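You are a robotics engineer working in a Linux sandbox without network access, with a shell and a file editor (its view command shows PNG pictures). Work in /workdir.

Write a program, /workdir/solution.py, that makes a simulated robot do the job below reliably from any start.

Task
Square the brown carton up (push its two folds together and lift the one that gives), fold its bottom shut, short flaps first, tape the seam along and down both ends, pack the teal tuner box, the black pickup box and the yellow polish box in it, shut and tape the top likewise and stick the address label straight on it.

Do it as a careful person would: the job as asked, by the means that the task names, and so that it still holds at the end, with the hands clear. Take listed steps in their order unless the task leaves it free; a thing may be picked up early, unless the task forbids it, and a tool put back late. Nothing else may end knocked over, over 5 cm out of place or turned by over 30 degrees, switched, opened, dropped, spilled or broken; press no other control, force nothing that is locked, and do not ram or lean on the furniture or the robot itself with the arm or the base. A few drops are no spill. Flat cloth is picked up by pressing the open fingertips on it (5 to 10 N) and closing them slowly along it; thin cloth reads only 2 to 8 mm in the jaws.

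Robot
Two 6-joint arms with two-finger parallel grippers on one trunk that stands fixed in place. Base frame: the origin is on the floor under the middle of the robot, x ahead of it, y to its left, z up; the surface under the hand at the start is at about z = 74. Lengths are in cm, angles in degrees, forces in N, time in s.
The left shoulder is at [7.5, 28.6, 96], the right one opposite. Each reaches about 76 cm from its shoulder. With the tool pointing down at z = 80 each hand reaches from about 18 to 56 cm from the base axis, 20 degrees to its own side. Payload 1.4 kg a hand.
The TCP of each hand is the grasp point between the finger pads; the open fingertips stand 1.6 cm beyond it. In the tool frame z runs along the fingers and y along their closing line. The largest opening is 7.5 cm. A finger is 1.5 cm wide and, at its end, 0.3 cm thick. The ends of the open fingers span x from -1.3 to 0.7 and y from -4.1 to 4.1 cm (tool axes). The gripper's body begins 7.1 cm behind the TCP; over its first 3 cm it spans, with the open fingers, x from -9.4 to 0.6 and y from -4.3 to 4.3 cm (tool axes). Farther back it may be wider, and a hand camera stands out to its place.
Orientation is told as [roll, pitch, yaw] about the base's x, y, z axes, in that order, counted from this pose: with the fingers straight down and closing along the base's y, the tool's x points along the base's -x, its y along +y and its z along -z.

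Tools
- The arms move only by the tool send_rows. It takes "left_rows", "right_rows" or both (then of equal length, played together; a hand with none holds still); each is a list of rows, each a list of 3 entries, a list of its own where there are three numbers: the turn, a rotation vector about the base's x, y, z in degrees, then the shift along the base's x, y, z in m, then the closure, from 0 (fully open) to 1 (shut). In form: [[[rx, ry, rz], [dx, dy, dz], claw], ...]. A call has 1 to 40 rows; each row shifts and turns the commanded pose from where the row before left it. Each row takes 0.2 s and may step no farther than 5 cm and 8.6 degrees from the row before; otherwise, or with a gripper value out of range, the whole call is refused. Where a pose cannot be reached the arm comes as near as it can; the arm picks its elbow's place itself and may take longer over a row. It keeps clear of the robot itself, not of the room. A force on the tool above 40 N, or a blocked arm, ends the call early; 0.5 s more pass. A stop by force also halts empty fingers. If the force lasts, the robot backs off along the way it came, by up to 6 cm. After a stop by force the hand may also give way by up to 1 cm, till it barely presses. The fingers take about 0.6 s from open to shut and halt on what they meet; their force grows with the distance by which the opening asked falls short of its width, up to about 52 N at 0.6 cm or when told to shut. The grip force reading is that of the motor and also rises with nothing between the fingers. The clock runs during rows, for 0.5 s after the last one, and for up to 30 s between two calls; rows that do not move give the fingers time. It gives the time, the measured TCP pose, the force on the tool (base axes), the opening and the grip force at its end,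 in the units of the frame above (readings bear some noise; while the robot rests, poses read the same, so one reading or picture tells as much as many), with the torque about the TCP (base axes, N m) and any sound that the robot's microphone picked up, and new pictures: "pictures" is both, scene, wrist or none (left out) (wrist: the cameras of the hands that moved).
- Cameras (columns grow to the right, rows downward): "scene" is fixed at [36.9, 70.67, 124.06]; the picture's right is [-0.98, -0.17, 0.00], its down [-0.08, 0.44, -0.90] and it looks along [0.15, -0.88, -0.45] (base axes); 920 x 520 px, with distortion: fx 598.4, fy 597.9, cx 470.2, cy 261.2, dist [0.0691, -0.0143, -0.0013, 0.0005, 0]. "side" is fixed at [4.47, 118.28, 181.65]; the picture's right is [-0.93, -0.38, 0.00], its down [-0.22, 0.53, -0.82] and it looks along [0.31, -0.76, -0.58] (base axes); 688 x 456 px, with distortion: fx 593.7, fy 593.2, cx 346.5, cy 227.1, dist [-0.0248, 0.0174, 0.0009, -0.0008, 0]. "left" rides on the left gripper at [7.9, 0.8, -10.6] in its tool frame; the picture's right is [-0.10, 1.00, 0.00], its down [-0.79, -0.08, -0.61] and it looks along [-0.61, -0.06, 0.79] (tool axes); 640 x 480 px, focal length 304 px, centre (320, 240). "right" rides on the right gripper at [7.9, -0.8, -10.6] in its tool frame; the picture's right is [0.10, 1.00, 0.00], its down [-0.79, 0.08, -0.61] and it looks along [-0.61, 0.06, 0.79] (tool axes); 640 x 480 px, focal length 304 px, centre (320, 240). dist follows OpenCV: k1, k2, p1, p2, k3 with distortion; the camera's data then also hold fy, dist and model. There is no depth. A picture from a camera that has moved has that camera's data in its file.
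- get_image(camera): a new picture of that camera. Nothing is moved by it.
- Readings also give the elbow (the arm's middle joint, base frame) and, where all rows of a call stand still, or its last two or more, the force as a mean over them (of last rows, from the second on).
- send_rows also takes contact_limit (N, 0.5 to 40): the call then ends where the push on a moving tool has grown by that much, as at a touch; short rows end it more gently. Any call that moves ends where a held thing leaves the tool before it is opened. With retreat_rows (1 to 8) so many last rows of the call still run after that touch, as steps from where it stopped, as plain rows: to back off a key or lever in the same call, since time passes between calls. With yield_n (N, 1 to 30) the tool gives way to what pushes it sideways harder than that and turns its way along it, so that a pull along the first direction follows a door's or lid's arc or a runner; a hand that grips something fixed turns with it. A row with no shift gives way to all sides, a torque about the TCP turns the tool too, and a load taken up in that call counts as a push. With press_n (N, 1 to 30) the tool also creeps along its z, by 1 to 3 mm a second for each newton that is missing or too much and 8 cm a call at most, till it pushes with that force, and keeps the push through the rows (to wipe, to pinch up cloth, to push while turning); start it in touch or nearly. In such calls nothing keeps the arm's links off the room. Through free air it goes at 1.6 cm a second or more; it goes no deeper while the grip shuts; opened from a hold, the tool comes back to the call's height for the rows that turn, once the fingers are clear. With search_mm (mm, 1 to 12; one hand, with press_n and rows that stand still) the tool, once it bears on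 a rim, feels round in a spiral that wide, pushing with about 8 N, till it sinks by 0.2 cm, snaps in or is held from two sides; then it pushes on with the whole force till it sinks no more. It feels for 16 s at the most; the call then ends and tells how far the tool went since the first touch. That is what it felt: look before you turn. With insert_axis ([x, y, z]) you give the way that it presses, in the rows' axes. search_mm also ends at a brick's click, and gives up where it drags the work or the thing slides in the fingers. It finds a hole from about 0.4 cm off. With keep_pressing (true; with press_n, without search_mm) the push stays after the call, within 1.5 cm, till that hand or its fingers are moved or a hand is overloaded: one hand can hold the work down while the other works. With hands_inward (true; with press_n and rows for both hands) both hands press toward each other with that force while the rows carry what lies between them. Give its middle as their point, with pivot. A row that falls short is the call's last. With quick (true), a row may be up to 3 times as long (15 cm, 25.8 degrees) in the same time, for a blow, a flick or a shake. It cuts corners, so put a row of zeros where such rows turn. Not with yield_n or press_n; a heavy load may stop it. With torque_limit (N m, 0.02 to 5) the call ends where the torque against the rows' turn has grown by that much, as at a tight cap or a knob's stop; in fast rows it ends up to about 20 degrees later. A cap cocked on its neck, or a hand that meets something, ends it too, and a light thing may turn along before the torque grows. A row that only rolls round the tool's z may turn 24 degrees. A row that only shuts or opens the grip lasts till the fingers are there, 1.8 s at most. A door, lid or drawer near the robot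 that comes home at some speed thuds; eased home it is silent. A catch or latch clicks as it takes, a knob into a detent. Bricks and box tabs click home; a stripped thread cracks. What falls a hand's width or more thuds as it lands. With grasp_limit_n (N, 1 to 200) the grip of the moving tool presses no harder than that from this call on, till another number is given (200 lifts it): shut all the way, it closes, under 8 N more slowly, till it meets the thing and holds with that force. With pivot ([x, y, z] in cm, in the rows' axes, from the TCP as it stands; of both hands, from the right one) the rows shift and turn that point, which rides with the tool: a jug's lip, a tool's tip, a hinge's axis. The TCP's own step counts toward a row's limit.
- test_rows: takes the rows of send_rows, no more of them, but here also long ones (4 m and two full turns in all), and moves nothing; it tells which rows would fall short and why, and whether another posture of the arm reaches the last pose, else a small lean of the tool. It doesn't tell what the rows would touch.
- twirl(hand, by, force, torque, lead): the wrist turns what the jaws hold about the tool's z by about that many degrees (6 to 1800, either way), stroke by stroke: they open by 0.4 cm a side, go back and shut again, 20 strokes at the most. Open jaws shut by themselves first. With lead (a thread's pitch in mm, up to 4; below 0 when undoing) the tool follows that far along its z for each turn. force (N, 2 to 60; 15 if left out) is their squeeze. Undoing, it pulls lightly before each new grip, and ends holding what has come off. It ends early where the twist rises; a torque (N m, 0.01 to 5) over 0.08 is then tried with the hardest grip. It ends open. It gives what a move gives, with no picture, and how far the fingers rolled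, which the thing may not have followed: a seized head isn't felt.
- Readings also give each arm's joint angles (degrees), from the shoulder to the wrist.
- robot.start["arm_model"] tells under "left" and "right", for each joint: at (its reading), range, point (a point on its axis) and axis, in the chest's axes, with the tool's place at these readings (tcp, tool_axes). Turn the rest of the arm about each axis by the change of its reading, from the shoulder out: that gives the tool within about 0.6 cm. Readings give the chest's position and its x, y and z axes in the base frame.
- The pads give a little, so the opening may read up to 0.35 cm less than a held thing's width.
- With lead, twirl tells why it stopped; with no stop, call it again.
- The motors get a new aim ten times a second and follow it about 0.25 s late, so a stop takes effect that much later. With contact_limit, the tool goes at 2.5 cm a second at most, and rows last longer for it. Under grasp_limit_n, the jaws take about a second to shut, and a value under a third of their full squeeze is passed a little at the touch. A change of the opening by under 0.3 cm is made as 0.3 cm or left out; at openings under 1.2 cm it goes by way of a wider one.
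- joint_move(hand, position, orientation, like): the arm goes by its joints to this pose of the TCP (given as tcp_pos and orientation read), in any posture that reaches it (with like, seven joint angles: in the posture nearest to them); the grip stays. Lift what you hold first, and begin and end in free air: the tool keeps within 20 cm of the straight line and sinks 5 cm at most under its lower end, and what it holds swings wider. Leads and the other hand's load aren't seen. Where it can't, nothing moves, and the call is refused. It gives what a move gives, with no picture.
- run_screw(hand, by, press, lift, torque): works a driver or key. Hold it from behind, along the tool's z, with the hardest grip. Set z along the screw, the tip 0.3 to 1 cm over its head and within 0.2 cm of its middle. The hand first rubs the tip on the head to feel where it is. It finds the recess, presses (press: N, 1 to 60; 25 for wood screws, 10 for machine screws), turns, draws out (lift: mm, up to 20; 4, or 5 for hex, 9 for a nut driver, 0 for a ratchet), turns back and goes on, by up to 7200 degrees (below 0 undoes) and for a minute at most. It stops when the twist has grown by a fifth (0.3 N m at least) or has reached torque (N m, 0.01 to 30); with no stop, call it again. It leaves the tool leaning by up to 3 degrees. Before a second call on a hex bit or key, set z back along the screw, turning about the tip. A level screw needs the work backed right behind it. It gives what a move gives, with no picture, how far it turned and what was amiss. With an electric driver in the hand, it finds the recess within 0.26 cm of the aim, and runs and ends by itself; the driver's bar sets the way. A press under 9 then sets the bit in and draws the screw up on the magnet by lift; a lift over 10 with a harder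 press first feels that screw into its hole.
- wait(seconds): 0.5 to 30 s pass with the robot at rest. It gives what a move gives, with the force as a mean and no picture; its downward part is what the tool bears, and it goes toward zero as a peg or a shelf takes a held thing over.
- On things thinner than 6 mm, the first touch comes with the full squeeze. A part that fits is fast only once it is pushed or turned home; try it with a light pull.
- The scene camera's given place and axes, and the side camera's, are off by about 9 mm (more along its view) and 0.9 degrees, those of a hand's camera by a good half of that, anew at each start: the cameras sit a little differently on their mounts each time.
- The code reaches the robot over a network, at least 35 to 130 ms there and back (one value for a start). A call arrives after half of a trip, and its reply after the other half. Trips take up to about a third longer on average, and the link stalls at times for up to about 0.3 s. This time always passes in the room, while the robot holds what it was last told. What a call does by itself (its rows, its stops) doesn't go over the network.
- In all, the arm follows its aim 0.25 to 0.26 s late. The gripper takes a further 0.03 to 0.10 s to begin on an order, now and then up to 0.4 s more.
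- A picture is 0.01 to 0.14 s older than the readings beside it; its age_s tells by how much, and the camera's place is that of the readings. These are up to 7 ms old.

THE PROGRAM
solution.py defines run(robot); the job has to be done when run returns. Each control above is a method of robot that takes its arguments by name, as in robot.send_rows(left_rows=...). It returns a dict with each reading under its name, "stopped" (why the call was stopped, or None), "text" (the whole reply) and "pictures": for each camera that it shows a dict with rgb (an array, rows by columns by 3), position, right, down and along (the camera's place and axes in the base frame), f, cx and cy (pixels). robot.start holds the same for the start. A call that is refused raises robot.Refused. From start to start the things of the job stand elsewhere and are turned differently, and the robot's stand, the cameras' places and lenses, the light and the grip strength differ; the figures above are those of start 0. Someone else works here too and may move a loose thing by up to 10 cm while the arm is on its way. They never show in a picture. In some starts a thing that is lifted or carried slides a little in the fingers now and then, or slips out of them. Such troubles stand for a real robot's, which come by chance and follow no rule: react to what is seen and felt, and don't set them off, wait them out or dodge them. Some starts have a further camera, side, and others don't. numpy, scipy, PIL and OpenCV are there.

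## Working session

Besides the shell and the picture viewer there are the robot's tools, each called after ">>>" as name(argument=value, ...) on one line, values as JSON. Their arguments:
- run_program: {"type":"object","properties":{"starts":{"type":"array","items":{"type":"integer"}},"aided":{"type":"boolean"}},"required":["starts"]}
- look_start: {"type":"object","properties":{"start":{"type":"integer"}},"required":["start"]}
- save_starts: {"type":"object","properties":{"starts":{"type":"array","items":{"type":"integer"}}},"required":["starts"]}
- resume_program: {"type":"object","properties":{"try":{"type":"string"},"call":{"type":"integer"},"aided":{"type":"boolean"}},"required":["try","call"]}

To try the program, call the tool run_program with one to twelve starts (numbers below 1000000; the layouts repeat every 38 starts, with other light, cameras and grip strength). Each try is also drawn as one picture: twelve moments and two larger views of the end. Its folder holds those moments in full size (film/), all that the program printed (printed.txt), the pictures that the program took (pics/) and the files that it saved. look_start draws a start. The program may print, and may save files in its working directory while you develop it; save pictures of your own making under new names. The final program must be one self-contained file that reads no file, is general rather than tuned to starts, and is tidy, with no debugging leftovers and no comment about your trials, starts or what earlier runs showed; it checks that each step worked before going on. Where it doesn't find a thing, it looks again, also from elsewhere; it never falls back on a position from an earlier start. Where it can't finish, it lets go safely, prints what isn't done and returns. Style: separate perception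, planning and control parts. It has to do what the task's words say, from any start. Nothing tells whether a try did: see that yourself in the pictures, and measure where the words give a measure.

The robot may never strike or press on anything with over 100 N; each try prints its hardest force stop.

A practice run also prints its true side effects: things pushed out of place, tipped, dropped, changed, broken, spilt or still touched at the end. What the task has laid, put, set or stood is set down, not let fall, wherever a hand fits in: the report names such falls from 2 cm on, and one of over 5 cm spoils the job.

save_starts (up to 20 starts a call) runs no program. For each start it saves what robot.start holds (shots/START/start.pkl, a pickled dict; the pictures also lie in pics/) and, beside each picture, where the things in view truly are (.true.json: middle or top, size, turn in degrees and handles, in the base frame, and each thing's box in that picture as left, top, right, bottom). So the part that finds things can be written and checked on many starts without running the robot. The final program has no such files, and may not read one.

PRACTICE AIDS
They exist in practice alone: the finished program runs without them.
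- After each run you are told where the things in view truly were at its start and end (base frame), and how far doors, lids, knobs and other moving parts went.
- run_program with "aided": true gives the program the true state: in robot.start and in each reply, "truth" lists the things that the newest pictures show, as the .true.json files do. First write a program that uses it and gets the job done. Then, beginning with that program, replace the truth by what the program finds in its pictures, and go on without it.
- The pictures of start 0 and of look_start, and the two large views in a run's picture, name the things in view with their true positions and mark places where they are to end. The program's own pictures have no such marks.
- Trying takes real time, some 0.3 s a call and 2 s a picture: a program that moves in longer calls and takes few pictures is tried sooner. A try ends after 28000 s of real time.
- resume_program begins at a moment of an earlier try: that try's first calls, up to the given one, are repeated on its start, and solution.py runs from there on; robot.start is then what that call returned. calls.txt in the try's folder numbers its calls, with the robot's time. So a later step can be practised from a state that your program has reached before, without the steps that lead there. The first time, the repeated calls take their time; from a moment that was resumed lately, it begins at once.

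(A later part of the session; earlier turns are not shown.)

```bash
cd /workdir && cat src/f2_boxes.py src/d_things.py
```

```text
# ---------------------------------------------------------------- planning: the boxes and the label

BERTHS = {"teal tuner box": (4.2, 0.0, (14, 17, 20)), "black pickup box": (-4.5, 0.0, (17, 20)),
          "yellow polish box": (-3.8, 3.5, (6, 11, 14))}
FLOOR = 2 * CARD - SHUT_HEIGHT
BOX_PLAY = 1.7


def box_grasps(size):
    """Poses of the tool in a box's frame, with its jaws across the box and its fingers leaning from the camera's side."""
    for lean, along in itertools.product((10, 16, 22, 30, 38), (0, -1.5, 1.5)):
        yield abs(lean - 20) / 100 + abs(along) / 8, Pose((along, 0, size[2] / 2 - 1.1), tool_axes(turn(Y, -lean) @ -Z, -X))


def berth_options(carton, name, size, grasp):
    """Ways to lower a box into the carton and to draw the open hand out. The hand leans away from the near wall."""
    across, height, rolls = BERTHS[name]
    side = np.sign(across)
    for along, roll, rise in itertools.product((1.5, 3, 4.2, 0), rolls, (0, 10, 20)):
        edge = vec(along, across - side * size[1] / 2, FLOOR + height)
        berth = Pose((along, across, FLOOR + height + size[2] / 2)).turned(X, side * roll, edge)
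        over = Pose((along / 2, across / 3, OPEN_HEIGHT + size[2] / 2 + 2), turn(Y, -rise))
        rim = Pose((along, across / 3, OPEN_HEIGHT - 4), turn(Y, -rise / 2))
        clear = berth.shifted(vec(0, -side * 0.4, 5.2 - 0.8 * height))
        way = [Aim(carton.pose @ pose @ grasp, gap=size[1]) for pose in (over, rim, clear, berth.toward(clear, 0.3), berth)]
        yield rise / 100 + roll / 60, way + [aim.changed(gap=size[1] + 1.2) for aim in way[::-1]]


def plan_berths(room, carton, flaps, name, other):
    """The grasps by which the right hand can lower a box into the carton, with its ease, a penalty and its aims for each."""
    berths, size, walls = [], room.size(name), carton.blocks(*np.clip(flaps - 2, 0, 6))
    for penalty, grasp in box_grasps(size):
        ease, aims = room.rank("right", berth_options(carton, name, size, grasp), other, ignore=[CARTON], touched=[walls] * 10,
                               least=0.5, enough=1.4)
        if aims:
            berths.append((ease, penalty + 2 * (1.4 - ease), grasp, aims))
    return sorted(berths, key=lambda berth: berth[1])


def pick_options(box, grasp, rolls):
    """Ways to come down round a box; the hand may roll a little against it."""
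    for half, roll in itertools.product((0, 180), rolls):
        pose = box.pose @ Pose((0, 0, abs(roll) / 40), turn(Z, half) @ turn(X, roll)) @ grasp
        around = Aim(pose, gap=min(FULL_GAP, box.size[1] + BOX_PLAY + abs(roll) / 20))
        yield abs(roll) / 12, [around.away(pose.R @ grasp.R.T @ Z * 5), around, around.changed(gap=box.size[1]).away(Z * 7)]


def plan_packing(room, berths, name, pose, other, least=0.9):
    """A grasp on a box, and the right hand's aims that pick it up and that put it into the carton; or None."""
    box, rolls = Block(pose, room.size(name)), (0, -10, 10, -20, 20)[:1 if least > 0.5 else 5]
    beside = [block for near in BOXES if near != name for block in room.blocks.get(near, ())]
    best, plan = -math.inf, None
    for _, penalty, grasp, berth in (berth for berth in berths if berth[0] >= least):
        ease, pick = room.rank("right", pick_options(box, grasp, rolls), other, ignore=(*BOXES, "table"), touched=[beside] * 3,
                               least=max(least, best + penalty), enough=1.4)
        if pick:
            best, plan = ease - penalty, (grasp, pick, berth)
    return plan


def nudge_options(box, there):
    """Ways to slide a box to another pose; the fingertips press behind its middle, lest it tip."""
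    back = Pose(unit(box.pose.p - there.p) * 0.6 + Z * box.size[2] / 2)
    for lean, twist in itertools.product((12, 22, 32, 42, 50), range(0, 360, 20)):
        axes = turn(Z, twist) @ turn(Y, -lean) @ TOOL_DOWN
        yield lean / 60 + abs(axes[1, 1]) / 2, drag_stages(back @ box.pose, back @ there, axes, 1.6)


def plan_nudge(room, table, berths, name, pose, other):
    """The right hand's aims that slide a box to where it has room to take it, and the box's pose there; or None."""
    box, ends = Block(pose, room.size(name)), []
    rims = outline(box)
    for distance, heading in itertools.product((3, 6, 9), range(0, 360, 45)):
        shift = pose.R @ turn(Z, heading) @ X * distance
        now, *later = (room.space(rims + shift * share, [name]) for share in (0, 0.3, 0.6, 1))
        if min(later) > min(1.0, now - 0.1) and table.distances(rims + shift - Z * 10).max() < 0:
            ends.append((distance / 3 - min(later[-1], 3) / 2, pose.shifted(shift)))
    for _, there in sorted(ends, key=lambda end: end[0]):
        if plan_packing(room, berths, name, there, other, 1.25):
            stages = room.rank("right", nudge_options(box, there), other, ignore=(name, "table"), least=0.4, enough=2.0)[1]
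            if stages:
                return stages, there
    return None


def box_balls(size):
    return np.array([(x * (size[0] / 2 - 1.6), y * (size[1] / 2 - 1.6), 0, size[2] / 2 + 0.3) for x in np.linspace(-1, 1, 4) for y in (-1, 1)])


LABEL_HOLD = vec(-LABEL_SIZE[0] / 2 + 0.5, 0.0, 0.0)
PAD = vec(0.0, 0.0, 0.6)


def label_grasp(pitch, camera, swing=0):
    """The tool's pose in the label's frame, whose x leads from the free end along it. The jaws stand one over the other."""
    axes = turn(Y, pitch) @ turn(Z, swing) @ tool_axes(X, camera * Y)
    return Pose(LABEL_HOLD - axes @ PAD, axes)


def peel_options(label, camera, swing):
    """Ways to take the label by its free end and draw it off the feeder."""
    for pitch in (10, 20, 30):
        around = Aim(label @ label_grasp(pitch, camera, swing).shifted(Z * (pitch - 10) / 90), point=PAD, gap=2.4)
        along, held = label.R[:, 0], around.changed(gap=0.0)
        yield pitch / 40, [around.away(-around.pose.R[:, 2] * 4), around, held.away(Z * 1.5 - along * 2), held.away(Z * 8 - along * 6)]


def lay_options(spot, camera, swing):
    """Ways to lower the label on a spot, far end first, and to draw the jaws off it."""
    reach = LABEL_SIZE[0] / 2 - LABEL_HOLD[0] - 0.1
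    for pitch in (24, 30, 36):
        aims = []
        for height, share in ((9.5, 0.0), (6.0, 0.0), (3.5, 0.3), (2.8 * math.sin(math.radians(pitch)) + 0.3, 1.0)):
            back = reach - math.sqrt(reach ** 2 - min(height, 6.0) ** 2)
            aims.append(Aim(spot @ label_grasp(20 + share * (pitch - 20), camera, swing).shifted(vec(back, 0, height)), point=PAD, gap=0.0))
        ajar = aims[-1].changed(gap=1.0)
        yield pitch / 60, aims + [ajar, ajar.away(spot.R @ vec(-3, 0, 0.6)), ajar.away(spot.R @ vec(-6, 0, 5))]


def dab_options(spot, places, force=7.0):
    """Ways for the shut left hand to press on places of a spot, three aims for each."""
    for lean, azimuth, twist in itertools.product((10, 20, 30), range(-90, 91, 30), range(0, 360, 45)):
        axes = spot.R @ turn(Z, azimuth) @ turn(Y, lean) @ turn(Z, twist) @ TOOL_DOWN
        corner = vec(-0.3 - np.sign(round(axes[2, 0], 3)), 0, 1.6)
        down = [Aim.at(spot(*place, 0), axes, corner, -Z * force, 0.0) for place in places]
        yield lean / 40 + (corner[0] < 0) / 2, [aim for dab in down for aim in (dab.away(Z * 1.2), dab, dab.away(Z * 1.2))]


LABEL_OFFSET = 3.2
LABEL_BALLS = np.array([(x, y, -drop, 2.0) for x, drop in ((-1, 0.5), (3.5, 2.5)) for y in (-2, 2)])
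DAB_ROWS = [[(x, y) for y in (0, -2.6, 2.6)] for x in (4.4, 1.5, -1.5, -4.4)]


def plan_label(room, carton, label, other):
    """The right hand's grasp on the label, its aims for peeling it, and the spot on one long flap where it is to lie."""
    best, plan, lid = -math.inf, None, [[carton.hull(SHUT_HEIGHT)]] * 7
    for camera, swing in itertools.product((1, -1), (0, -20, 20, -40, 40)):
        ease, peel = room.rank("right", peel_options(label, camera, swing), other, ignore=[LABEL], enough=2.0)
        for half, side in itertools.product((0, 180), (1, -1)) if peel else ():
            spot = carton.pose @ Pose((0, side * LABEL_OFFSET, SHUT_HEIGHT), turn(Z, half))
            more = room.rank("right", lay_options(spot, camera, swing), ignore=[CARTON], touched=lid, least=0.2, enough=2.0)[0]
            if min(ease, more) - abs(swing) / 25 > best:
                best, plan = min(ease, more) - abs(swing) / 25, ((camera, swing), peel, spot)
    if plan is None:
        raise Trouble("the hand has no room to take it")
    return plan


def plan_laying(room, carton, spot, style):
    """The right hand's aims that lay the label, and the left hand's that press its far half on meanwhile."""
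    lay = room.choose("right", lay_options(spot, *style), ignore=[CARTON], touched=[[carton.hull(SHUT_HEIGHT)]] * 7, least=0.2)
    holder = Sweep([aim.posture("right") for aim in lay[3:]])
    return lay, room.choose("left", dab_options(spot, [row[0] for row in DAB_ROWS[:2]]), holder, ignore=[CARTON])


# ---------------------------------------------------------------- the things' shapes

CARTON, GUN, LABEL = "brown carton", "tape gun", "address label"
CARD = 0.34
FLAP = 8.1
WALL_HALF = vec(11.17, 8.17)
HINGE_HEIGHT = (4.7, 5.1)
SHUT_HEIGHT = HINGE_HEIGHT[1] + CARD / 2
OPEN_HEIGHT = HINGE_HEIGHT[1] + FLAP
UPRIGHT, SHORT_BENT, FAR_BENT, HALF_SHUT, SHUT = FLAP_STATES = (0, 0), (48, 0), (85, (0, 40)), (85, (48, 39)), (90, 90)
ONE_SHUT, SHORT_SHUT = ((37, 92), 0), (90, 0)
LEFT_FOLD, CREASE, RIGHT_FOLD = -11.0, 11.0, 27.0
FLAT_CARTON = Block(Pose(((LEFT_FOLD + RIGHT_FOLD) / 2, 0, 0.6)), (RIGHT_FOLD - LEFT_FOLD, 2 * OPEN_HEIGHT, 1.2))


class Carton:
    """The opened carton. Its frame lies in the middle of the walls, x along the seam and z toward the upper end.
    With shear, the long wall on the side of y is ahead of the other."""

    def __init__(self, pose, shear=0.0, below=OPEN_HEIGHT):
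        self.pose, self.shear, self.below = pose, shear, below

    @property
    def ground(self):
        return self.pose @ Pose(-Z * self.below)

    @property
    def stands(self):
        return self.pose.R[2, 2] > 0.7

    @property
    def upright(self):
        return self.stands and self.below == SHUT_HEIGHT

    def faced(self):
        """The same standing carton, its frame turned so that x leads away from the robot and to the left."""
        return Carton(self.pose @ Pose(R=turn(Z, 180 * (abs(wrap(self.pose.yaw - 75)) > 90))), self.shear, self.below)

    def wall(self, axis, side):
        """Frame in the middle of a wall, y upward and z out of it. Axis 0 has the short walls."""
        skew = turn(Z, -self.shear)
        middle, out = (X * side * WALL_HALF[0], skew @ X * side) if axis == 0 else (skew @ Y * side * WALL_HALF[1], Y * side)
        return self.pose @ Pose(middle, np.column_stack([np.cross(Z, out), Z, out]))

    def flap(self, axis, side, angle):
        """Frame on an upper flap's hinge, y along the flap and z out of its outer face."""
        return self.wall(axis, side) @ Pose(Y * HINGE_HEIGHT[axis], turn(X, -angle))

    def flap_block(self, axis, side, angle):
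        return Block(self.flap(axis, side, angle) @ Pose((0, FLAP / 2, 0)), (2 * WALL_HALF[1 - axis] - 2 * CARD, FLAP, CARD))

    def wall_block(self, axis, side):
        """A wall, with its lower flap while that is open."""
        low = min(self.below, HINGE_HEIGHT[axis] + FLAP)
        return Block(self.wall(axis, side) @ Pose(Y * (HINGE_HEIGHT[axis] - low) / 2), (2 * WALL_HALF[1 - axis], HINGE_HEIGHT[axis] + low, CARD))

    def blocks(self, short=0.0, long=0.0):
        """Walls and upper flaps, these folded in by the given angles (one for both, or one for each side)."""
        return [block for axis, angles in enumerate((short, long)) for side, angle in zip((1, -1), np.broadcast_to(angles, 2))
                for block in (self.wall_block(axis, side), self.flap_block(axis, side, angle))]

    def hull(self, above=OPEN_HEIGHT):
        size = 2 * WALL_HALF + CARD + (2 * WALL_HALF[1] * abs(math.sin(math.radians(self.shear))), 0)
        return Block(self.pose @ Pose((0, 0, (above - self.below) / 2)), (*size, above + self.below))


def flap_height(angle):
    """How high over the carton's middle a long flap reaches."""
    return SHUT_HEIGHT + FLAP * max(0, math.cos(math.radians(angle)))


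def standing(frame, below, shear=0.0):
    """The carton as it stands on a level frame."""
    return Carton(frame @ Pose(Z * below), shear, below)


def lying(frame, shear=0.0):
    """The carton as it lies on its front wall, its middle over a level frame. Its bottom is the upper end."""
    return Carton(frame @ Pose(Z * (WALL_HALF[1] * math.cos(math.radians(shear)) + CARD / 2), turn(X, 90)), shear)


def toppled(frame, side, shear=0.0):
    """The carton with its bottom shut, as it lies on a long wall if it falls back to one side when it is set on a level frame."""
    return Carton(frame @ Pose((0, -6.1 * side, WALL_HALF[1] + CARD / 2), turn(X, -90 * side)), shear, SHUT_HEIGHT)


def standing_forms(below, flaps):
    """The forms in which to look for the standing carton; with both ends open it may be sheared."""
    loose = below == OPEN_HEIGHT and np.hstack(flaps).min() < 20
    return [(functools.partial(standing, below=below), shear, flaps) for shear in ((3, 16) if loose else (0,))]


LYING_FORMS = [(lying, shear, UPRIGHT) for shear in (4, 18, 32, 46, 59, 71, 82)]
TURNING_FORMS = (standing_forms(SHUT_HEIGHT, UPRIGHT) + standing_forms(OPEN_HEIGHT, SHUT)
                 + [(functools.partial(toppled, side=side), 0, UPRIGHT) for side in (1, -1)])

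ROLL = vec(3.7, 0.9, 0.0)
ROLLER = vec(14.15, -5.05, 0.0)
ROLLER_RADIUS = 1.2
GUN_WIDTH = 5.8
GUN_WEIGHT = 3.0
GUN_MIDDLE = vec(0.5, -1.0, 0.0)
HANDLE_Y = -1.7
GUN_BALLS = np.array([(*(ROLL + turn(Z, a) @ X * 3.3 + Z * z), 2.1) for a in range(0, 360, 45) for z in (-1, 1)]
                     + [(x, HANDLE_Y, 0, 1.7) for x in (-14, -11.5, -9, -6.5, -4)]
                     + [(x, y, z, 1.3) for x, y in ((14.15, -5.05), (12.7, -2.8), (10.5, -4)) for z in (-1.6, 1.6)])
GUN_BLOCKS = [Drum(Pose(ROLL - Z * 0.2), (10.8, 10.8, 5.4)), Block(Pose((11.8, -3.6, -0.2)), (7.2, 5.4, 5.4)),
              Block(Pose((2, -2.5, -2.4)), (12, 5, 1)), Block(Pose((-8.7, HANDLE_Y, 0)), (13, 2.1, 3.0))]

BOXES = {"teal tuner box": vec(11.0, 5.5, 4.0), "black pickup box": vec(11.5, 5.0, 3.5), "yellow polish box": vec(8.5, 4.0, 3.5)}
LABEL_SIZE = vec(11.4, 7.6, 0.02)
LABEL_HEIGHT = 7.5
FEEDER = Block(Pose((2.8, 0, -3.8)), (10.8, 11.6, 7.4))
UNDER_LABEL = Block(Pose(-Z * LABEL_HEIGHT / 2), LABEL_SIZE + Z * LABEL_HEIGHT)
LEAFLET = Block(Pose(R=turn(Y, 30)) @ Pose((0.2, 0, 15.4)), (0.4, 42, 30))
```

```bash
cd /workdir && cat src/h4_packing.py src/g_eyes.py
```

```text
# ---------------------------------------------------------------- control: the boxes and the label

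BOX_GRIP = 25.0
LABEL_GAP = 0.14


class Packing(Skill):
    """Puts the boxes into the carton with the right hand."""

    way_out = way_back = ()

    def pack(self, name):
        """Takes a box from the table into the carton, unless it is there."""
        eyes = self.eyes
        for attempt in range(10):
            if name not in eyes.places:
                return
            if self.arms.load["right"] is not None:
                raise Trouble("the hand cannot set a box down")
            self.arms.rest("left")
            left = self.arms.posture("left")
            task = plan_berths(self.room, eyes.carton, eyes.flaps, name, left), name, eyes.places[name], left
            plan = plan_packing(self.room, *task)
            if not plan and attempt < 6 and self.nudge(name, plan_nudge(self.room, eyes.table, *task)):
                continue
            plan = plan or plan_packing(self.room, *task, least=0.1)
            if not plan:
                raise Trouble(f"the hand has no room to take the {name}")
            grasp, pick, berth = plan
            self.way_back = pick
            try:
                if self.pick_up(name, grasp, pick):
                    self.put_in(name, berth)
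            except Halted:
                self.recover(name)
        raise Trouble(f"the hand does not get the {name} into the carton")

    def nudge(self, name, plan):
        """Slides a box out of a tight place, if there is a plan for that."""
        if plan:
            stages, there = plan
            self.arms.travel("right", stages["above"][0])
            if self.eyes.stays(name, "right"):
                for stage, pace in DRAG_PACES:
                    self.arms.move({"right": stages[stage]}, pace)
                self.eyes.note(name, there)
                self.eyes.refresh(name, "right")
        return bool(plan)

    def holds(self, name):
        return -0.6 < self.arms.gap("right") - self.room.size(name)[1] < 0.9

    def pick_up(self, name, grasp, aims):
        arms = self.arms
        arms.travel("right", aims[0])
        if not self.eyes.stays(name, "right"):
            return False
        arms.move({"right": aims[1]}, 1.2)
        arms.settle("right")
        arms.grip("right", 0.0, grasp_limit_n=BOX_GRIP)
        if not self.holds(name):
            if abs(arms.gap("right") - self.room.size(name)[2]) < 0.3:
                self.eyes.tip(name)
            self.let_go(aims)
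            return False
        self.room.blocks.pop(name)
        arms.load["right"] = placed(box_balls(self.room.size(name)), grasp.inv())
        arms.move({"right": aims[2].changed(gap=0.0)}, 1.5)
        return True

    def let_go(self, pick):
        self.arms.unload("right")
        self.arms.move({"right": pick[1]}, rest=2)
        self.arms.move({"right": pick[0]}, 1.5)

    def put_in(self, name, aims):
        arms, down = self.arms, [aim.changed(gap=0.0) for aim in aims[:5]]
        arms.travel("right", down[0])
        self.way_out = aims[2::-1]
        for aim in down[:4]:
            arms.move({"right": aim}, 1.5)
            if not self.holds(name) or np.linalg.norm(arms.miss("right")) > 1.2:
                raise Halted(f"the {name} does not go into the carton")
            arms.settle("right", within=0.25)
        arms.move({"right": down[4].changed(push=-Z * 3)}, 0.5)
        arms.unload("right")
        self.eyes.forget(name)
        arms.grip("right", aims[5].gap + 0.2)
        arms.move({"right": aims[5:]}, 1.5)
        self.way_out = ()

    def back_out(self):
        """Draws the hand out of the carton by the way that it went in, and sets a box that it still holds back on the table."""
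        arms = self.arms
        for aim in self.way_out:
            if aim.place[2] > arms.place("right")[2]:
                with contextlib.suppress(Halted):
                    arms.move({"right": aim.changed(gap=None)}, 1.2)
        self.way_out = ()
        for _ in range(3):
            if arms.load["right"] is not None and arms.gap("right") > 3:
                with contextlib.suppress(Trouble):
                    self.put_back(self.way_back)

    def put_back(self, pick):
        """Lowers the box, which may have slid in the jaws, till it meets the table where it was taken."""
        arms = self.arms
        arms.travel("right", pick[2].changed(gap=0.0))
        arms.settle("right")
        with contextlib.suppress(Halted):
            arms.move({"right": pick[1].changed(gap=0.0)}, 0.5, contact_limit=15)
        if arms.place("right")[2] < pick[1].place[2] + 3:
            arms.unload("right")
            arms.grip("right", pick[1].gap)
            arms.move({"right": pick[0]}, 1.5)

    def recover(self, name):
        """Finds the box and the carton again after a mishap. A box that was lost over the carton's opening lies in it."""
        arms, eyes = self.arms, self.eyes
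        if arms.gap("right") < 1.0:
            arms.unload("right")
        lost = arms.load["right"] is None and name not in self.room.blocks
        if lost and eyes.carton.hull(40).distances(arms.pose("right").p) < -2.5:
            eyes.forget(name)
        if not self.way_out:
            arms.come_off("right")
        self.back_out()
        if name in eyes.places:
            eyes.locate(name, [eyes.look_at("right", eyes.places[name].p, 26)])
        eyes.standing(UPRIGHT)


class Labelling(Skill):
    """Peels the label off its feeder with the right hand and sticks it on the carton with both."""

    held = None

    def peel(self):
        """Takes the label by its free end and draws it off. Notes how it is held, and the spot for it."""
        arms, eyes, deeper = self.arms, self.eyes, 0.0
        for _ in range(7):
            style, aims, spot = plan_label(self.room, eyes.carton, eyes.places[LABEL] @ Pose(X * deeper), arms.posture("left"))
            arms.travel("right", aims[0])
            if not eyes.stays(LABEL, "right"):
                continue
            arms.settle("right")
            arms.move({"right": aims[1]}, 0.8)
            arms.settle("right")
            amiss = self.pinch()
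            if not amiss:
                self.held = style, spot
                arms.move({"right": aims[2]}, 0.5)
                return arms.move({"right": aims[3]}, 0.8)
            deeper += amiss
            arms.move({"right": aims[1]}, rest=2)
            arms.move({"right": aims[0]}, 1.0)
        raise Trouble("the hand does not get hold of it")

    def pinch(self):
        """Shuts the jaws. Returns how much deeper they have to go, if they meet the feeder's lip or nothing.
        The label hardly shows in their opening, but it lifts the hand a little."""
        arms, height = self.arms, self.arms.pose("right").p[2]
        try:
            arms.grip("right", 0.0, grasp_limit_n=FULL_GRIP)
        except Halted:
            arms.grip("right", 0.0)
        if arms.gap("right") > LABEL_GAP:
            return -0.8
        return 0.0 if arms.gap("right") > 0 or arms.pose("right").p[2] > height + 0.05 else 0.6

    def lay(self):
        """Lays the label that the hand holds on its spot, and returns that."""
        arms, (style, spot) = self.arms, self.held
        lay, dabs = plan_laying(self.room, self.eyes.carton, spot, style)
        arms.load["right"] = placed(LABEL_BALLS, label_grasp(20, *style).inv())
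        arms.travel("right", lay[0])
        arms.settle("right")
        arms.load["right"] = None
        arms.move({"right": lay[1:4]}, 0.8)
        arms.travel("left", dabs[0].away(Z * 2))
        arms.settle("left")
        arms.move({"left": dabs[:5]}, 0.8)
        self.held = None
        arms.move({"right": lay[4]}, rest=2)
        arms.move({"right": lay[5]}, 0.6)
        arms.move({"right": lay[6], "left": dabs[5]}, 1.5)
        arms.rest("right")
        return spot

    def press(self, spot):
        arms = self.arms
        dabs = self.room.choose("left", dab_options(spot, sum(DAB_ROWS, [])), arms.posture("right"), ignore=[CARTON])
        arms.travel("left", dabs[0].away(Z))
        arms.settle("left")
        arms.move({"left": dabs + [dabs[-1].away(Z * 4)]}, 0.8)


# ---------------------------------------------------------------- control: looking

SURVEY = ((34, -30, 100, -10, -5, 40), (36, -28, 104, -30, 15, 70), (48, -12, 98, 10, -25, 60), (28, -6, 90, -30, -15, 80),
          (42, -4, 96, 0, -45, 15), (44, -26, 98, 0, -35, -10), (34, -12, 104, 0, -18, 0), (32, -2, 96, 10, -20, -55),
          (34, 0, 108, 20, 10, -65), (36, -24, 90, 30, 15, -90), (32, -28, 106, 20, 0, -90), (42, -22, 106, 10, -20, -40))
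UNSEEN = [Block(Pose((60, 0, TABLE_Z + 4)), (200, 200, 10)), Block(Pose((50, -62, 100)), (200, 40, 200)),
          Block(Pose((50, 0, TABLE_Z), turn(Y, 24)) @ Pose((10, 0, 14)), (20, 200, 30))]
SIGHT = unit(vec(0, -0.3, 1))


def sight_options(hand, mount, target, distance, heading, drop, gap, here):
    """Ways to get a target into the free part of the hand's picture, seen about along a heading and from a height angle."""
    upright = tool_axes(SIGHT, X).T
    for swing, more, roll, back in itertools.product((0, -20, 20, -40, 40, -60, 60), (0, 12, -12, 25), range(-90, 91, 30), (0, 5)):
        way = turn(Z, heading + swing) @ turn(Y, drop + more) @ X
        axes = tool_axes(way, turn(Z, heading + swing) @ Y) @ turn(Z, roll) @ upright
        pose = Pose(target - way * (distance + back), axes) @ mount.inv()
        yield abs(swing) / 50 + abs(more) / 25 + back / 10 + here.gap(pose)[1] / 200, [Aim(pose, gap=gap)]


class Eyes:
    """Takes pictures with the hands' cameras and keeps track of where the things are."""

    def __init__(self, arms):
        self.arms, self.room = arms, arms.room
        self.places, self.views = {}, []
        self.table = self.carton = self.frame = self.flaps = None

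    def survey(self):
        """Looks over the table from many sides, learns the arms' errors from the pictures and finds the things."""
        arms, views = self.arms, []
        self.room.blocks["surroundings"] = UNSEEN
        for hand in SIDE:
            arms.rest(hand)
        for hand in SIDE:
            for spot in SURVEY:
                arms.travel(hand, mirrored(hand, *spot, FULL_GAP))
                views.append(arms.look(hand, slack=31))
            arms.rest(hand)
        arms.recalibrate(calibrate(views, match_features(views)))
        self.table = find_table(views)
        for name, thing in THINGS.items():
            self.note(name, find(thing, views, self.table, self.screens(name)) or self.seek(name))
        self.room.bound(self.table, find_leaflet(views, self.table), self.places[GUN])

    def note(self, name, pose):
        self.places[name] = pose
        self.room.put(name, pose)
        return pose

    def tip(self, name):
        """Notes that a box lies on its next face."""
        thing = self.room.things[name] = self.room.tipped(name)
        self.note(name, self.places[name].shifted(Z * (thing.height - self.places[name].p[2])))

    def forget(self, name):
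        self.places.pop(name, None)
        self.room.blocks.pop(name, None)

    def screens(self, *shown):
        return self.room.obstacles(("table", "surroundings", *shown))

    def look_at(self, hand, target, distance, heading=None, drop=52):
        """A view of a place; unless a heading is given, from the hand's own side."""
        arms = self.arms
        heading = Pose(R=tool_axes(Z, target - arm_base(hand))).yaw if heading is None else heading
        options = sight_options(hand, arms.models[hand].mount, target, distance, heading, drop, arms.opening[hand], arms.pose(hand))
        aims = self.room.choose(hand, sorted(options, key=lambda option: option[0]), arms.posture(OTHER[hand]), arms.load[hand], least=2.0, enough=2.6)
        arms.travel(hand, aims[0])
        return arms.look(hand)

    def seek(self, name):
        """Looks over the whole table for a thing, with whichever hands are free to."""
        views = []
        hands = sorted(SIDE, key=lambda hand: (hand == "left") != (name == GUN))
        for hand in (hand for hand in hands if self.arms.aim[hand].push @ Z > -1):
            for x, y in ((35, 32), (55, 28), (45, 5), (30, 12)):
                try:
                    views.append(self.look_at(hand, vec(x, SIDE[hand] * y, TABLE_Z), 34))
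                except Trouble:
                    continue
            self.arms.rest(hand)
            for thing in [self.room.things[name]] + ([self.room.tipped(name)] if name in BOXES else []) if views else ():
                pose = find(thing, views, self.table, self.screens(name), self.places.get(name))
                if pose:
                    self.room.things[name] = thing
                    return pose
        raise Trouble(f"the {name} is not to be seen")

    def locate(self, name, views):
        """Where a thing lies now: near where it was, as some views show, or else wherever further looks find it."""
        thing, last = self.room.things[name], self.places[name]
        fit = Fit(thing.shape, views, self.screens(name))
        pose = fit.search(last, 1, 5)
        if fit.soundness(pose) > 1.2 * SOUND_FIT:
            return self.note(name, pose)
        hand = views[0].hand
        wider = [self.look_at(hand, last.p, 32, heading) for heading in (None, 60 * SIDE[hand])]
        return self.note(name, find(thing, views + wider, self.table, self.screens(name), last) or self.seek(name))

    def stays(self, name, *hands):
        """Whether a thing still lies where it was, as the hands see it from where they are."""
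        last, before = self.places[name], [self.arms.aim[hand] for hand in hands]
        shift, spin = last.gap(self.locate(name, [self.arms.look(hand) for hand in hands]))
        if shift > 0.9 or spin > 4:
            return False
        self.note(name, last)
        for hand, aim in zip(hands, before):
            if aim is not self.arms.aim[hand]:
                self.arms.travel(hand, aim)
        return True

    def refresh(self, name, hand):
        """Looks at a thing that a hand has just let go of."""
        self.locate(name, [self.arms.look(hand)])

    def slip(self, before):
        """How the tape gun has moved in the left hand since a view of it."""
        return gun_slip(before, self.arms.look("left"), self.arms.models["left"].mount, TAPING_GRASP)

    def inspect(self, forms, guess, hands=tuple(SIDE)):
        """Looks at the opened carton, which has one of some forms and is about on a level frame."""
        middle, views = forms[0][0](guess).pose.p, []
        for distance, heading, reach, swing in ((36, 50, 3, 10), (42, 10, 12, 40)):
            views += [self.look_at(hand, middle, distance, -SIDE[hand] * heading) for hand in hands]
            frame, carton, flaps, agreement = fit_carton(forms, guess, views, self.screens(CARTON), reach, swing)
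            if agreement > SOUND_CARTON:
                self.frame, self.flaps, self.views = frame, flaps, views
                return self.expect(carton, flap_height(flaps[1].min()))
        raise Trouble("the carton is not as it should be")

    def expect(self, carton, above=OPEN_HEIGHT):
        self.places.pop(CARTON, None)
        self.carton, self.room.blocks[CARTON] = carton, [carton.hull(above)]
        return carton

    def tube(self, middle):
        """The opened carton, which lies about over a level frame."""
        self.expect(lying(middle))
        self.frame = middle
        return self.inspect(LYING_FORMS, middle)

    def standing(self, *states, hands=tuple(SIDE)):
        """The carton, which stands about where it was expected, with its flaps about in one of some states."""
        below, highest = self.carton.below, min(np.hstack(state).min() for state in states)
        self.expect(self.carton, flap_height(highest))
        return self.inspect([form for state in states for form in standing_forms(below, state)], self.carton.ground, hands)

    def shut(self):
        """Notes that the flaps are down; under tape, pictures hardly show that."""
        self.flaps = np.full((2, 2), 90.0)
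        self.expect(self.carton, SHUT_HEIGHT)

    def tape(self, known):
        """For each place on the tape's track, whether there is tape on it, as is known of some."""
        carton = self.standing(SHUT, HALF_SHUT)
        taped = known | (np.max([tape_contrasts(carton, view) for view in self.views], axis=0) > TAPE_CONTRAST)
        for hand, swing, drop in (("right", 20, 45), ("left", -130, 45), ("right", -5, 25), ("left", -155, 25)):
            if not (taped[:8] if hand == "right" else taped[-8:]).all():
                with contextlib.suppress(Trouble):
                    view = self.look_at(hand, carton.pose(9 * SIDE[hand], 0, 3), 26, carton.pose.yaw + swing, drop)
                    taped |= tape_contrasts(carton, view) > TAPE_CONTRAST
        return taped

    def label(self):
        """Where the label lies on the shut carton, or None."""
        lid = self.carton.pose @ Pose(Z * SHUT_HEIGHT)
        views = []
        for hand in SIDE:
            views.append(self.look_at(hand, lid.p, 28, drop=65))
            fit = Fit(label_shape(), views)
            pose = fit.search(lid, 6, 20)
            if min(fit.agreement(pose)) > SOUND_LABEL:
                return pose
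            self.arms.rest(hand)
        return None
```

```bash
cd /workdir && grep -n -A14 "def drag_stages" src/f2_asquare.py; grep -n "DRAG_PACES =" -A1 src/*.py; grep -n -A26 "def gun_shape" src/e_things.py; cat dev.py | head -80
```

```text
19:def drag_stages(start, end, axes, gap):
20-    """A hand's aims: its fingertips press on a thing's top at one frame, and draw it along the table to another."""
21-    def aim(frame, z, down=0, ahead=0):
22-        return Aim.at(frame(0, 0, z), frame.R @ axes, vec(0.7, 0, 1.6), unit(end.p - start.p) * ahead - Z * down, gap)
23-
24-    return {"above": [aim(start, 7)], "near": [aim(start, 1.2)],
25-            "drag": [aim(start, 0), aim(start, -0.2, 7), aim(start, -0.2, 7, 3), aim(end, -0.2, 7, 3), aim(end, -0.2, 7)],
26-            "off": [aim(end, 0.2), aim(end, 8)]}
27-
28-
29-def plan_drag(room, found, flat):
30-    def options(hand, x):
31-        for tilt, y, twist in itertools.product((12, 0, 24), (3, 7, 10), (0, -25, 25)):
32-            spot, axes = Pose((x, y, 1)), turn(X, tilt) @ turn(Z, twist * SIDE[hand]) @ tool_axes(-Z, -Y)
33-            yield abs(tilt - 12) / 40 + abs(y - 3) / 10 + abs(twist) / 60, drag_stages(found @ spot, flat @ spot, axes, 2.5)
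src/h1_carton.py:10:DRAG_PACES = ("near", 1.5), ("drag", 0.6), ("off", 1.5)
src/h1_carton.py-11-
26:def gun_shape():
27-    top, shape = Z * 2.5, Shape()
28-    shape.blocks = [Block(Pose(ROLL), (7.6, 7.6, 4.8)), Block(Pose(ROLL, turn(Z, 45)), (7.6, 7.6, 4.8))]
29-    for middle, radius in ((ROLL, 5.4), (ROLL, 3.7), (ROLLER, ROLLER_RADIUS)):
30-        shape.curve(ring(middle + top, radius))
31-    for middle, radius, tint in ((ROLL, 4.6, "tape"), (ROLL, 2.4, "red"), (ROLLER, 0.5, "dark")):
32-        shape.paint(ring(middle + top, radius, 1.5)[1:], tint)
33-    return shape.solid(Block(Pose((-8.7, HANDLE_Y, 0)), (12.7, 2.0, 2.7)), "red")
34-
35-
36-def label_shape():
37-    return Shape().solid(Block(Pose(), LABEL_SIZE), "white", 0.8)
38-
39-
40-class Thing:
41-    """Something that lies level: its looks, the space it takes, the height of its frame, and the headings that it may have."""
42-
43-    def __init__(self, shape, blocks, height, headings):
44-        self.shape, self.blocks, self.height, self.headings = shape, blocks or shape.blocks, TABLE_Z + height, headings
45-
46-
47-def box_thing(name, size):
48-    return Thing(Shape().solid(Block(Pose(), size), BOX_TINTS[name], 0.8), None, size[2] / 2, range(0, 180, 12))
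49-
50-
51-BOX_TINTS = dict(zip(BOXES, ("teal", "dark", "yellow")))
52-THINGS = {CARTON: Thing(flat_carton_shape(), [FLAT_CARTON], 0, range(-150, -29, 3)),
# offline helpers
import json, pickle, glob, os, sys
for _f in ('a_kin','b_body','c_calib','c_view','d_things','e_fit','e_things','f_plan','f2_asquare','f2_flaps','f2_gun','f2_clamp','f2_boxes','g_ctl','g_eyes'): exec(open(f'/workdir/src/{_f}.py').read())
np.set_printoptions(precision=2, suppress=True, linewidth=200)
def load(path):
    d=json.load(open(path[:-4]+'.json')); d['rgb']=cv2.imread(path)[:,:,::-1].copy(); return d
def campose(d):
    M=np.array([d['right'],d['down'],d['along']],float).T
    return Pose(d['position'],Rotation.from_matrix(M).as_matrix())
def proj(d,pts,P=None):
    P=P or campose(d); c=P.inv()(np.asarray(pts,float))
    return np.stack([d['f']*c[...,0]/c[...,2]+d['cx'],d['f']*c[...,1]/c[...,2]+d['cy']],-1)
def truth(i):
    th={}
    for f in glob.glob(f'/workdir/shots/{i}/pics/*.true.json'):
        for t in json.load(open(f))['things']: th[t['name']]=t
    return th
def draw(im,uv,col=(255,0,0),closed=True):
    cv2.polylines(im,[np.round(np.asarray(uv)*16).astype(np.int32)],closed,col,1,cv2.LINE_AA,4)
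def save(im,name='/workdir/pics/m.png'): cv2.imwrite(name,im[:,:,::-1])
def grid(ims,cols,w=None):
    if w: ims=[cv2.resize(i,(w,int(i.shape[0]*w/i.shape[1])),interpolation=cv2.INTER_AREA) for i in ims]
    h=max(i.shape[0] for i in ims); ww=max(i.shape[1] for i in ims); rows=(len(ims)+cols-1)//cols
    M=np.zeros((rows*h,cols*ww,3),np.uint8)
    for k,i in enumerate(ims): M[(k//cols)*h:(k//cols)*h+i.shape[0],(k%cols)*ww:(k%cols)*ww+i.shape[1]]=i
    return M
CAL35 = {"left": [1.13, 0.67, -0.4, -1.34, -0.39, 0.25, -0.31, -0.08, -0.2, 0.37, 0.11, 0.01, -0.06, -0.95], "right": [-0.48, 0.64, 0.02, 1.0, 1.12, -4.56, 0.05, 0.21, 0.12, 0.08, 0.16, -0.14, -0.4, -1.23]}
def replies(run):
    f=open(f'/workdir/runs/{run}/replies.pkl','rb'); out=[]
    while True:
        try: out.append(pickle.load(f))
        except EOFError: return out
def projd(d,pts):
    c=campose(d).inv()(np.asarray(pts,float))
    return cv2.projectPoints(c,np.zeros(3),np.zeros(3),np.array([[d['f'],0,d['cx']],[0,d.get('fy',d['f']),d['cy']],[0,0,1]]),np.array(d.get('dist',[0]*5),float))[0][:,0]
def why(room, hand, aim, other=None, load=None, touched=(), ignore=(), lim=2):
    if joint_margin(hand, aim.pose) < -50: return 'far'
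    p = aim.posture(hand, load); pts, rad = p.outline[:, :3], p.outline[:, 3]
    g = {f'{n}'[:6]+str(k): (b.distances(pts) - rad) for n, bs in list(room.blocks.items()) + [('t',touched)] if n not in ignore for k, b in enumerate(bs)}
    g = {n: (round(float(d.min()), 1), int(d.argmin())) for n, d in g.items() if d.min() < lim}
    if joint_margin(hand, aim.pose)<5*lim: g['q']=p.q.round().astype(int).tolist()
    if ball_gap(p.front, p.upper_arm) - 1.5<lim: g['own']=round(ball_gap(p.front, p.upper_arm) - 1.5, 1)
    if other and ball_gap(p.bulk, other.bulk)<lim: g['other']=round(ball_gap(p.bulk, other.bulk), 1)
    return g
def true_carton(T):
    c = T["brown carton"]; w = [t for n, t in T.items() if n.endswith("wall")]
    w = T.get("brown carton left wall") or w[0]
    ey = -unit(w["axis"]); ang = 180 - w["now"] if "back" in w["name"] else w["now"]
    ex = turn(Z, c["yaw"]) @ X; ex = unit(ex - ey * (ex @ ey)); ez = np.cross(ex, ey); a = math.radians(ang)
    return Pose(np.array(c["centre"]) + ez * (0.17 + 8 * math.sin(a)) + ex * 8 * math.cos(a), np.column_stack([ex, -ez, ey]))
def tool_of(r, h): return ArmModel(h, CAL35[h]).tool(np.delete(np.array(r[h + "_joint angles"], float), 2))
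STARTS69=(1,3,8,12,14,21,23,28,29,33,34,37)
def survey(run):
    data,T=pickle.load(open(f'/workdir/runs/{run}/survey.pkl','rb')); fs=sorted(glob.glob(f'/workdir/runs/{run}/pics/*.png'))
    fs=[f for f in fs if not os.path.basename(f).startswith('000') and f.endswith(('left.png','right.png'))][:len(data)]
    return [View(h,dict(rgb=cv2.imread(f)[:,:,::-1],f=ff,cx=c[0]+.5,cy=c[1]+.5),q,7.5,ArmModel(h),(),31) for (h,q,ff,c),f in zip(data,fs)],T

def calibrated(s,run='069'):
    V,T=survey(f'{run}_start{s}'); e,poses,pts=pickle.load(open(f'/workdir/runs/{run}_start{s}/cal.pkl','rb'))
    for v,(p,R) in zip(V,poses): v.pose=Pose(p,R); v.mask(ArmModel(v.hand,e[v.hand]))
    return V,T,{h:ArmModel(h,e[h]) for h in e},pts

def overlay(v,shape,pose,zoom=None,size=400,screens=()):
    r,sp=shape.shown(v,pose,screens); P=v.project(pose(shape.rims[r])); ok=v.sees(pose(shape.rims[r]))
    Q=P[ok] if ok.sum()>3 else P; c=np.clip((Q.min(0)+Q.max(0))/2,0,(640,480)); half=min(320,(Q.max(0)-Q.min(0)).max()/2+12); k=size/2/half
    im=np.where(v.free[...,None]>0,v.rgb,v.rgb//2+np.uint8([0,0,90]))
    im=cv2.warpAffine(im,np.array([[k,0,size/2-k*c[0]],[0,k,size/2-k*c[1]]]),(size,size),flags=cv2.INTER_CUBIC)
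    for p in (P-c)*k+size/2: cv2.circle(im,tuple(np.rint(np.clip(p,-999,9999)*4).astype(int).tolist()),4,(0,255,0),-1,cv2.LINE_AA,2)
    return im

def ortho(V,P,xr,yr,res=0.1,stat=np.nanmedian):
    xs,ys=np.meshgrid(np.arange(*xr,res),np.arange(yr[1],yr[0],-res)); G=P(np.stack([xs,ys,xs*0],-1)); st=[]
    for v in V:
        uv=v.project(G).astype(np.float32); ok=cv2.remap(v.free,uv[...,0],uv[...,1],0)>0; im=cv2.remap(v.rgb,uv[...,0],uv[...,1],1).astype(np.float32); im[~ok]=np.nan; st.append(im)
    import warnings; warnings.simplefilter('ignore')
    return np.nan_to_num(stat(st,0)).astype(np.uint8)
def gridl(im,xr,yr,res,step=2):
    for x in range(int(np.ceil(xr[0]/step))*step,int(xr[1]),step):
        u=int((x-xr[0])/res); im[:6,u]=255; cv2.putText(im,str(x),(u-6,18),0,.35,(255,255,255))
    for y in range(int(np.ceil(yr[0]/step))*step,int(yr[1]),step):
```

```bash
cd /workdir && cat src/g_ctl.py
```

```text
# ---------------------------------------------------------------- control: moving the arms

OTHER = {"left": "right", "right": "left"}
JOINT_LAG = vec(0.07, 0.12, 0.08, 0.33, 0.27, 0.32)
JOINT_DROOP = vec(-0.07, 0.13, -0.02, -0.04, -0.05, -0.05)


class Arms:
    """Moves both arms in true coordinates, by way of their models."""

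    def __init__(self, robot, room):
        self.robot, self.room, self.reply = robot, room, robot.start
        self.models = {hand: ArmModel(hand) for hand in SIDE}
        self.opening = {hand: self.gap(hand) for hand in SIDE}
        self.load = {hand: None for hand in SIDE}
        self.weight = {hand: (0.0, FINGERTIP) for hand in SIDE}
        self.lag = {hand: JOINT_DROOP for hand in SIDE}
        self.command, self.aim, self.trim, self.sounds, self.stopped = {}, {}, {}, [], set()
        for hand in SIDE:
            self.rebase(hand)

    def rebase(self, hand):
        """Finds the command that the robot holds for an arm from where that stands, if it presses on nothing."""
        q = self.readings(hand)
        self.command[hand] = forward(hand, q + np.degrees(self.carrying(hand, q) / JOINT_STIFFNESS) + self.lag[hand] - JOINT_DROOP)
        self.trim[hand], self.aim[hand] = np.zeros(6), Aim(self.pose(hand), gap=self.opening[hand])

    def recalibrate(self, models):
        self.models = models
        for hand in SIDE:
            self.aim[hand] = Aim(self.pose(hand), gap=self.opening[hand])

    def readings(self, hand):
        return np.delete(np.array(self.reply[hand + "_joint angles"], float), 2)

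    def angles(self, hand):
        """The readings, less what the gears give under the tool's load."""
        q = self.readings(hand)
        if not (self.weight[hand][0] or hand in self.aim and self.aim[hand].push.any()):
            return q
        own = weight_torques(hand, q)
        borne = np.radians(inverse(hand, self.command[hand]) - q - self.lag[hand] + JOINT_DROOP) * JOINT_STIFFNESS
        return q + gear_errors(own - borne) - gear_errors(own)

    def pose(self, hand):
        return self.models[hand].tool(self.angles(hand))

    def gap(self, hand):
        return float(self.reply[hand + "_finger_gap"])

    def force(self, hand):
        return np.array(self.reply[hand + "_force"], float)

    def posture(self, hand):
        return Posture(hand, inverse(hand, self.pose(hand)), self.gap(hand), self.load[hand])

    def carrying(self, hand, q):
        weight, middle = self.weight[hand]
        return joint_torques(hand, q, Z * weight, forward(hand, q)(middle))

    def commands_for(self, hand, track):
        """The poses to command so that the soft, rubbing joints follow a list of aims."""
        commands, last = [self.command[hand]], self.models[hand].readings(self.aim[hand].pose)
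        for aim in track:
            q = self.models[hand].readings(aim.pose)
            self.lag[hand], last = np.clip(self.lag[hand] + q - last, -JOINT_LAG, JOINT_LAG), q
            torques = joint_torques(hand, q, aim.push, forward(hand, q)(aim.point)) + self.carrying(hand, q)
            q = q + torques * JOINT_GIVE + self.lag[hand] + self.trim[hand] - JOINT_DROOP
            commands.append(forward(hand, np.clip(q, JOINT_LOW + 0.7, JOINT_HIGH - 0.7)))
        return commands

    def send(self, rows, options):
        """Returns whether all the rows ran."""
        try:
            self.reply = self.robot.send_rows(**rows, **options)
        except self.robot.Refused:
            return False
        self.sounds += (self.reply.get("heard") or "").replace(",", " ").split()
        return not self.reply["stopped"] and "out of reach" not in self.reply["text"]

    def play(self, tracks, **options):
        """Plays lists of aims, one aim a row."""
        commands = {hand: self.commands_for(hand, track) for hand, track in tracks.items()}
        rows = {hand: [] for hand in tracks}
        for k in range(len(next(iter(tracks.values())))):
            steps = {hand: (poses[k + 1].p - poses[k].p, rotvec(poses[k + 1].R @ poses[k].R.T)) for hand, poses in commands.items()}
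            parts = int(max(max(np.linalg.norm(shift) / 4.8, np.linalg.norm(spin) / 8.3) for shift, spin in steps.values())) + 1
            for hand, (shift, spin) in steps.items():
                if tracks[hand][k].gap is not None:
                    self.opening[hand] = tracks[hand][k].gap
                claw = float(np.clip(1 - self.opening[hand] / FULL_GAP, 0, 1))
                rows[hand] += [[(spin / parts).tolist(), (shift / parts / 100).tolist(), claw]] * parts
        count = len(next(iter(rows.values())))
        calls = math.ceil(count / 40)
        for k in range(calls):
            part = slice(k * count // calls, (k + 1) * count // calls)
            if not self.send({hand + "_rows": rows[hand][part] for hand in rows}, options):
                for hand in tracks:
                    self.opening[hand] = FULL_GAP * (1 - rows[hand][part][0][2])
                self.take_stock(tracks)
                raise Halted(f"the {' or '.join(tracks)} arm was stopped")
        for hand, track in tracks.items():
            self.command[hand], self.aim[hand] = commands[hand][-1], track[-1].changed(gap=self.opening[hand])

    def take_stock(self, moved):
        """Notes what a stop has changed, in the hands that moved and in the one that it names."""
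        why = self.reply["stopped"] or ""
        for hand in SIDE:
            if f"({hand} hand): the held thing left" in why:
                self.unload(hand)
            if hand in moved or f"({hand} hand)" in why:
                self.rebase(hand)
        self.stopped = set(SIDE)

    def move(self, goals, pace=2.5, rest=0, **options):
        """Moves along straight lines through a pose or aim, or a list of them, for each hand; pace is in cm a row."""
        goals = {hand: [g if isinstance(g, Aim) else Aim(g) for g in (goal if isinstance(goal, list) else [goal])]
                 for hand, goal in goals.items()}
        tracks = {hand: [self.aim[hand]] for hand in goals}
        for k in range(max(map(len, goals.values()))):
            legs = {hand: (tracks[hand][-1], aims[min(k, len(aims) - 1)]) for hand, aims in goals.items()}
            length = max(max(a.pose.gap(b.pose)[0], a.pose.gap(b.pose)[1] / 3, np.linalg.norm(a.push - b.push) / 5)
                         for a, b in legs.values())
            count = max(1, math.ceil(length / pace))
            for hand, (a, b) in legs.items():
                tracks[hand] += [a.toward(b, (n + 1) / count) for n in range(count)]
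        self.play({hand: track[1:] + track[-1:] * rest for hand, track in tracks.items()}, **options)

    def grip(self, hand, gap, **options):
        self.play({hand: [self.aim[hand].changed(gap=gap)] * 2}, **options)

    def withdraw(self, hand, distance):
        """Draws a hand back along its fingers, and up or inward as far as its arm needs."""
        aim, other = self.aim[hand], self.posture(OTHER[hand])
        goals = [aim.away(unit(Z * up - Y * SIDE[hand] * inward - aim.pose.R[:, 2]) * distance)
                 for up, inward in ((0, 0), (0, 0.3), (0.4, 0.3), (0.4, 0.6), (0.8, 0.9))]
        self.move({hand: max(goals, key=lambda goal: min(1.5, self.room.ease(hand, goal, other, ignore=[CARTON])))}, 2.0)

    def travel(self, hand, goal, ignore=(), pace=4.0):
        """Takes one arm to an aim by a free way."""
        if joint_margin(hand, goal.pose) < 1:
            raise Trouble(f"a place is out of the {hand} arm's reach")
        way = [inverse(hand, self.aim[hand].pose)]
        way += self.room.route(hand, way[0], inverse(hand, goal.pose), max(self.gap(hand), goal.gap or 0),
                               self.posture(OTHER[hand]), self.load[hand], ignore)
        track = []
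        for a, b in zip(way, way[1:]):
            shift, spin = forward(hand, a).gap(forward(hand, b))
            count = math.ceil(max(shift * 1.1, spin / 1.9, np.abs(b - a).max() / 2) / pace + 0.01)
            track += [Aim(forward(hand, a + (b - a) * (n + 1) / count)) for n in range(count)]
        track[len(track) // 3:] = [aim.changed(gap=goal.gap) for aim in track[len(track) // 3:]]
        self.trim[hand] = np.zeros(6)
        self.play({hand: track + [goal]})
        if hand in self.stopped and self.load[hand] is None:
            self.stopped.remove(hand)
            self.rebase(hand)
            self.move({hand: goal})

    def rest(self, hand):
        if np.greater(self.aim[hand].pose.gap(REST[hand].pose), (1, 3)).any():
            self.travel(hand, REST[hand])

    def unload(self, hand):
        self.load[hand], self.weight[hand] = None, (0.0, FINGERTIP)

    def come_off(self, hand):
        """Draws a hand out of whatever it is at. It lets go first, unless it carries something."""
        if self.gap(hand) < 1.0:
            self.unload(hand)
        with contextlib.suppress(Halted):
            self.relax(hand)
        with contextlib.suppress(Halted):
            if self.load[hand] is None and self.opening[hand] < self.gap(hand) - 0.1:
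                self.grip(hand, min(FULL_GAP, self.gap(hand) + 2.0))
        aim, other = self.aim[hand], self.posture(OTHER[hand])
        ways = [unit(Z * up - aim.pose.R[:, 2] * back) for up, back in ((1, 1), (0.3, 1), (1, 0), (1, -0.5), (0, 1))]
        goals = [aim.away(way * distance) for distance in (8, 4) for way in ways]
        for goal in sorted(goals, key=lambda goal: -min(1.5, self.room.ease(hand, goal, other, self.load[hand], [CARTON])))[:3]:
            with contextlib.suppress(Halted):
                return self.move({hand: goal}, 1.5)

    def place(self, hand):
        return self.pose(hand)(self.aim[hand].point)

    def miss(self, hand):
        return self.place(hand) - self.aim[hand].place

    def relax(self, hand):
        """Stops a hand's push, where it is."""
        self.move({hand: self.aim[hand].away(self.miss(hand))}, 1.0)

    def strain(self, hand):
        q = self.readings(hand)
        carried = np.degrees(self.carrying(hand, q) / JOINT_STIFFNESS)
        return inverse(hand, self.command[hand]) - q - carried - self.trim[hand] - self.lag[hand] + JOINT_DROOP

    def felt(self, hand):
        """The force with which the tool pushes, from how far the joints give way."""
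        q = self.readings(hand)
        give = [np.degrees(joint_torques(hand, q, axis, forward(hand, q)(self.aim[hand].point)) / JOINT_STIFFNESS) for axis in (X, Y, Z)]
        return np.linalg.lstsq((np.array(give) / JOINT_LAG).T, self.strain(hand) / JOINT_LAG, rcond=None)[0]

    def stray(self, hand):
        """By how much a hand misses its aim, other than along its push."""
        miss, push = self.miss(hand), self.aim[hand].push
        return miss - push * (push @ miss) / max(push @ push, 1e-6)

    def settle(self, *hands, within=0.15):
        """Makes up for what is left of the joints' friction and of a load's weight."""
        for _ in range(3):
            off = [hand for hand in hands if np.linalg.norm(self.stray(hand)) > within]
            if not off:
                return
            for hand in off:
                goal = self.aim[hand].pose.shifted(self.miss(hand) - self.stray(hand))
                self.trim[hand] = np.clip(self.trim[hand] + 0.7 * (inverse(hand, goal) - inverse(hand, self.pose(hand))), -4, 4)
            self.play({hand: [self.aim[hand]] for hand in off})

    def look(self, hand, slack=9):
        picture = self.robot.get_image(camera=hand)["pictures"][hand]
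        in_the_way = np.vstack([self.posture(OTHER[hand]).bulk, self.posture(hand).upper_arm])
        return View(hand, picture, self.angles(hand), self.gap(hand), self.models[hand], in_the_way, slack)
```

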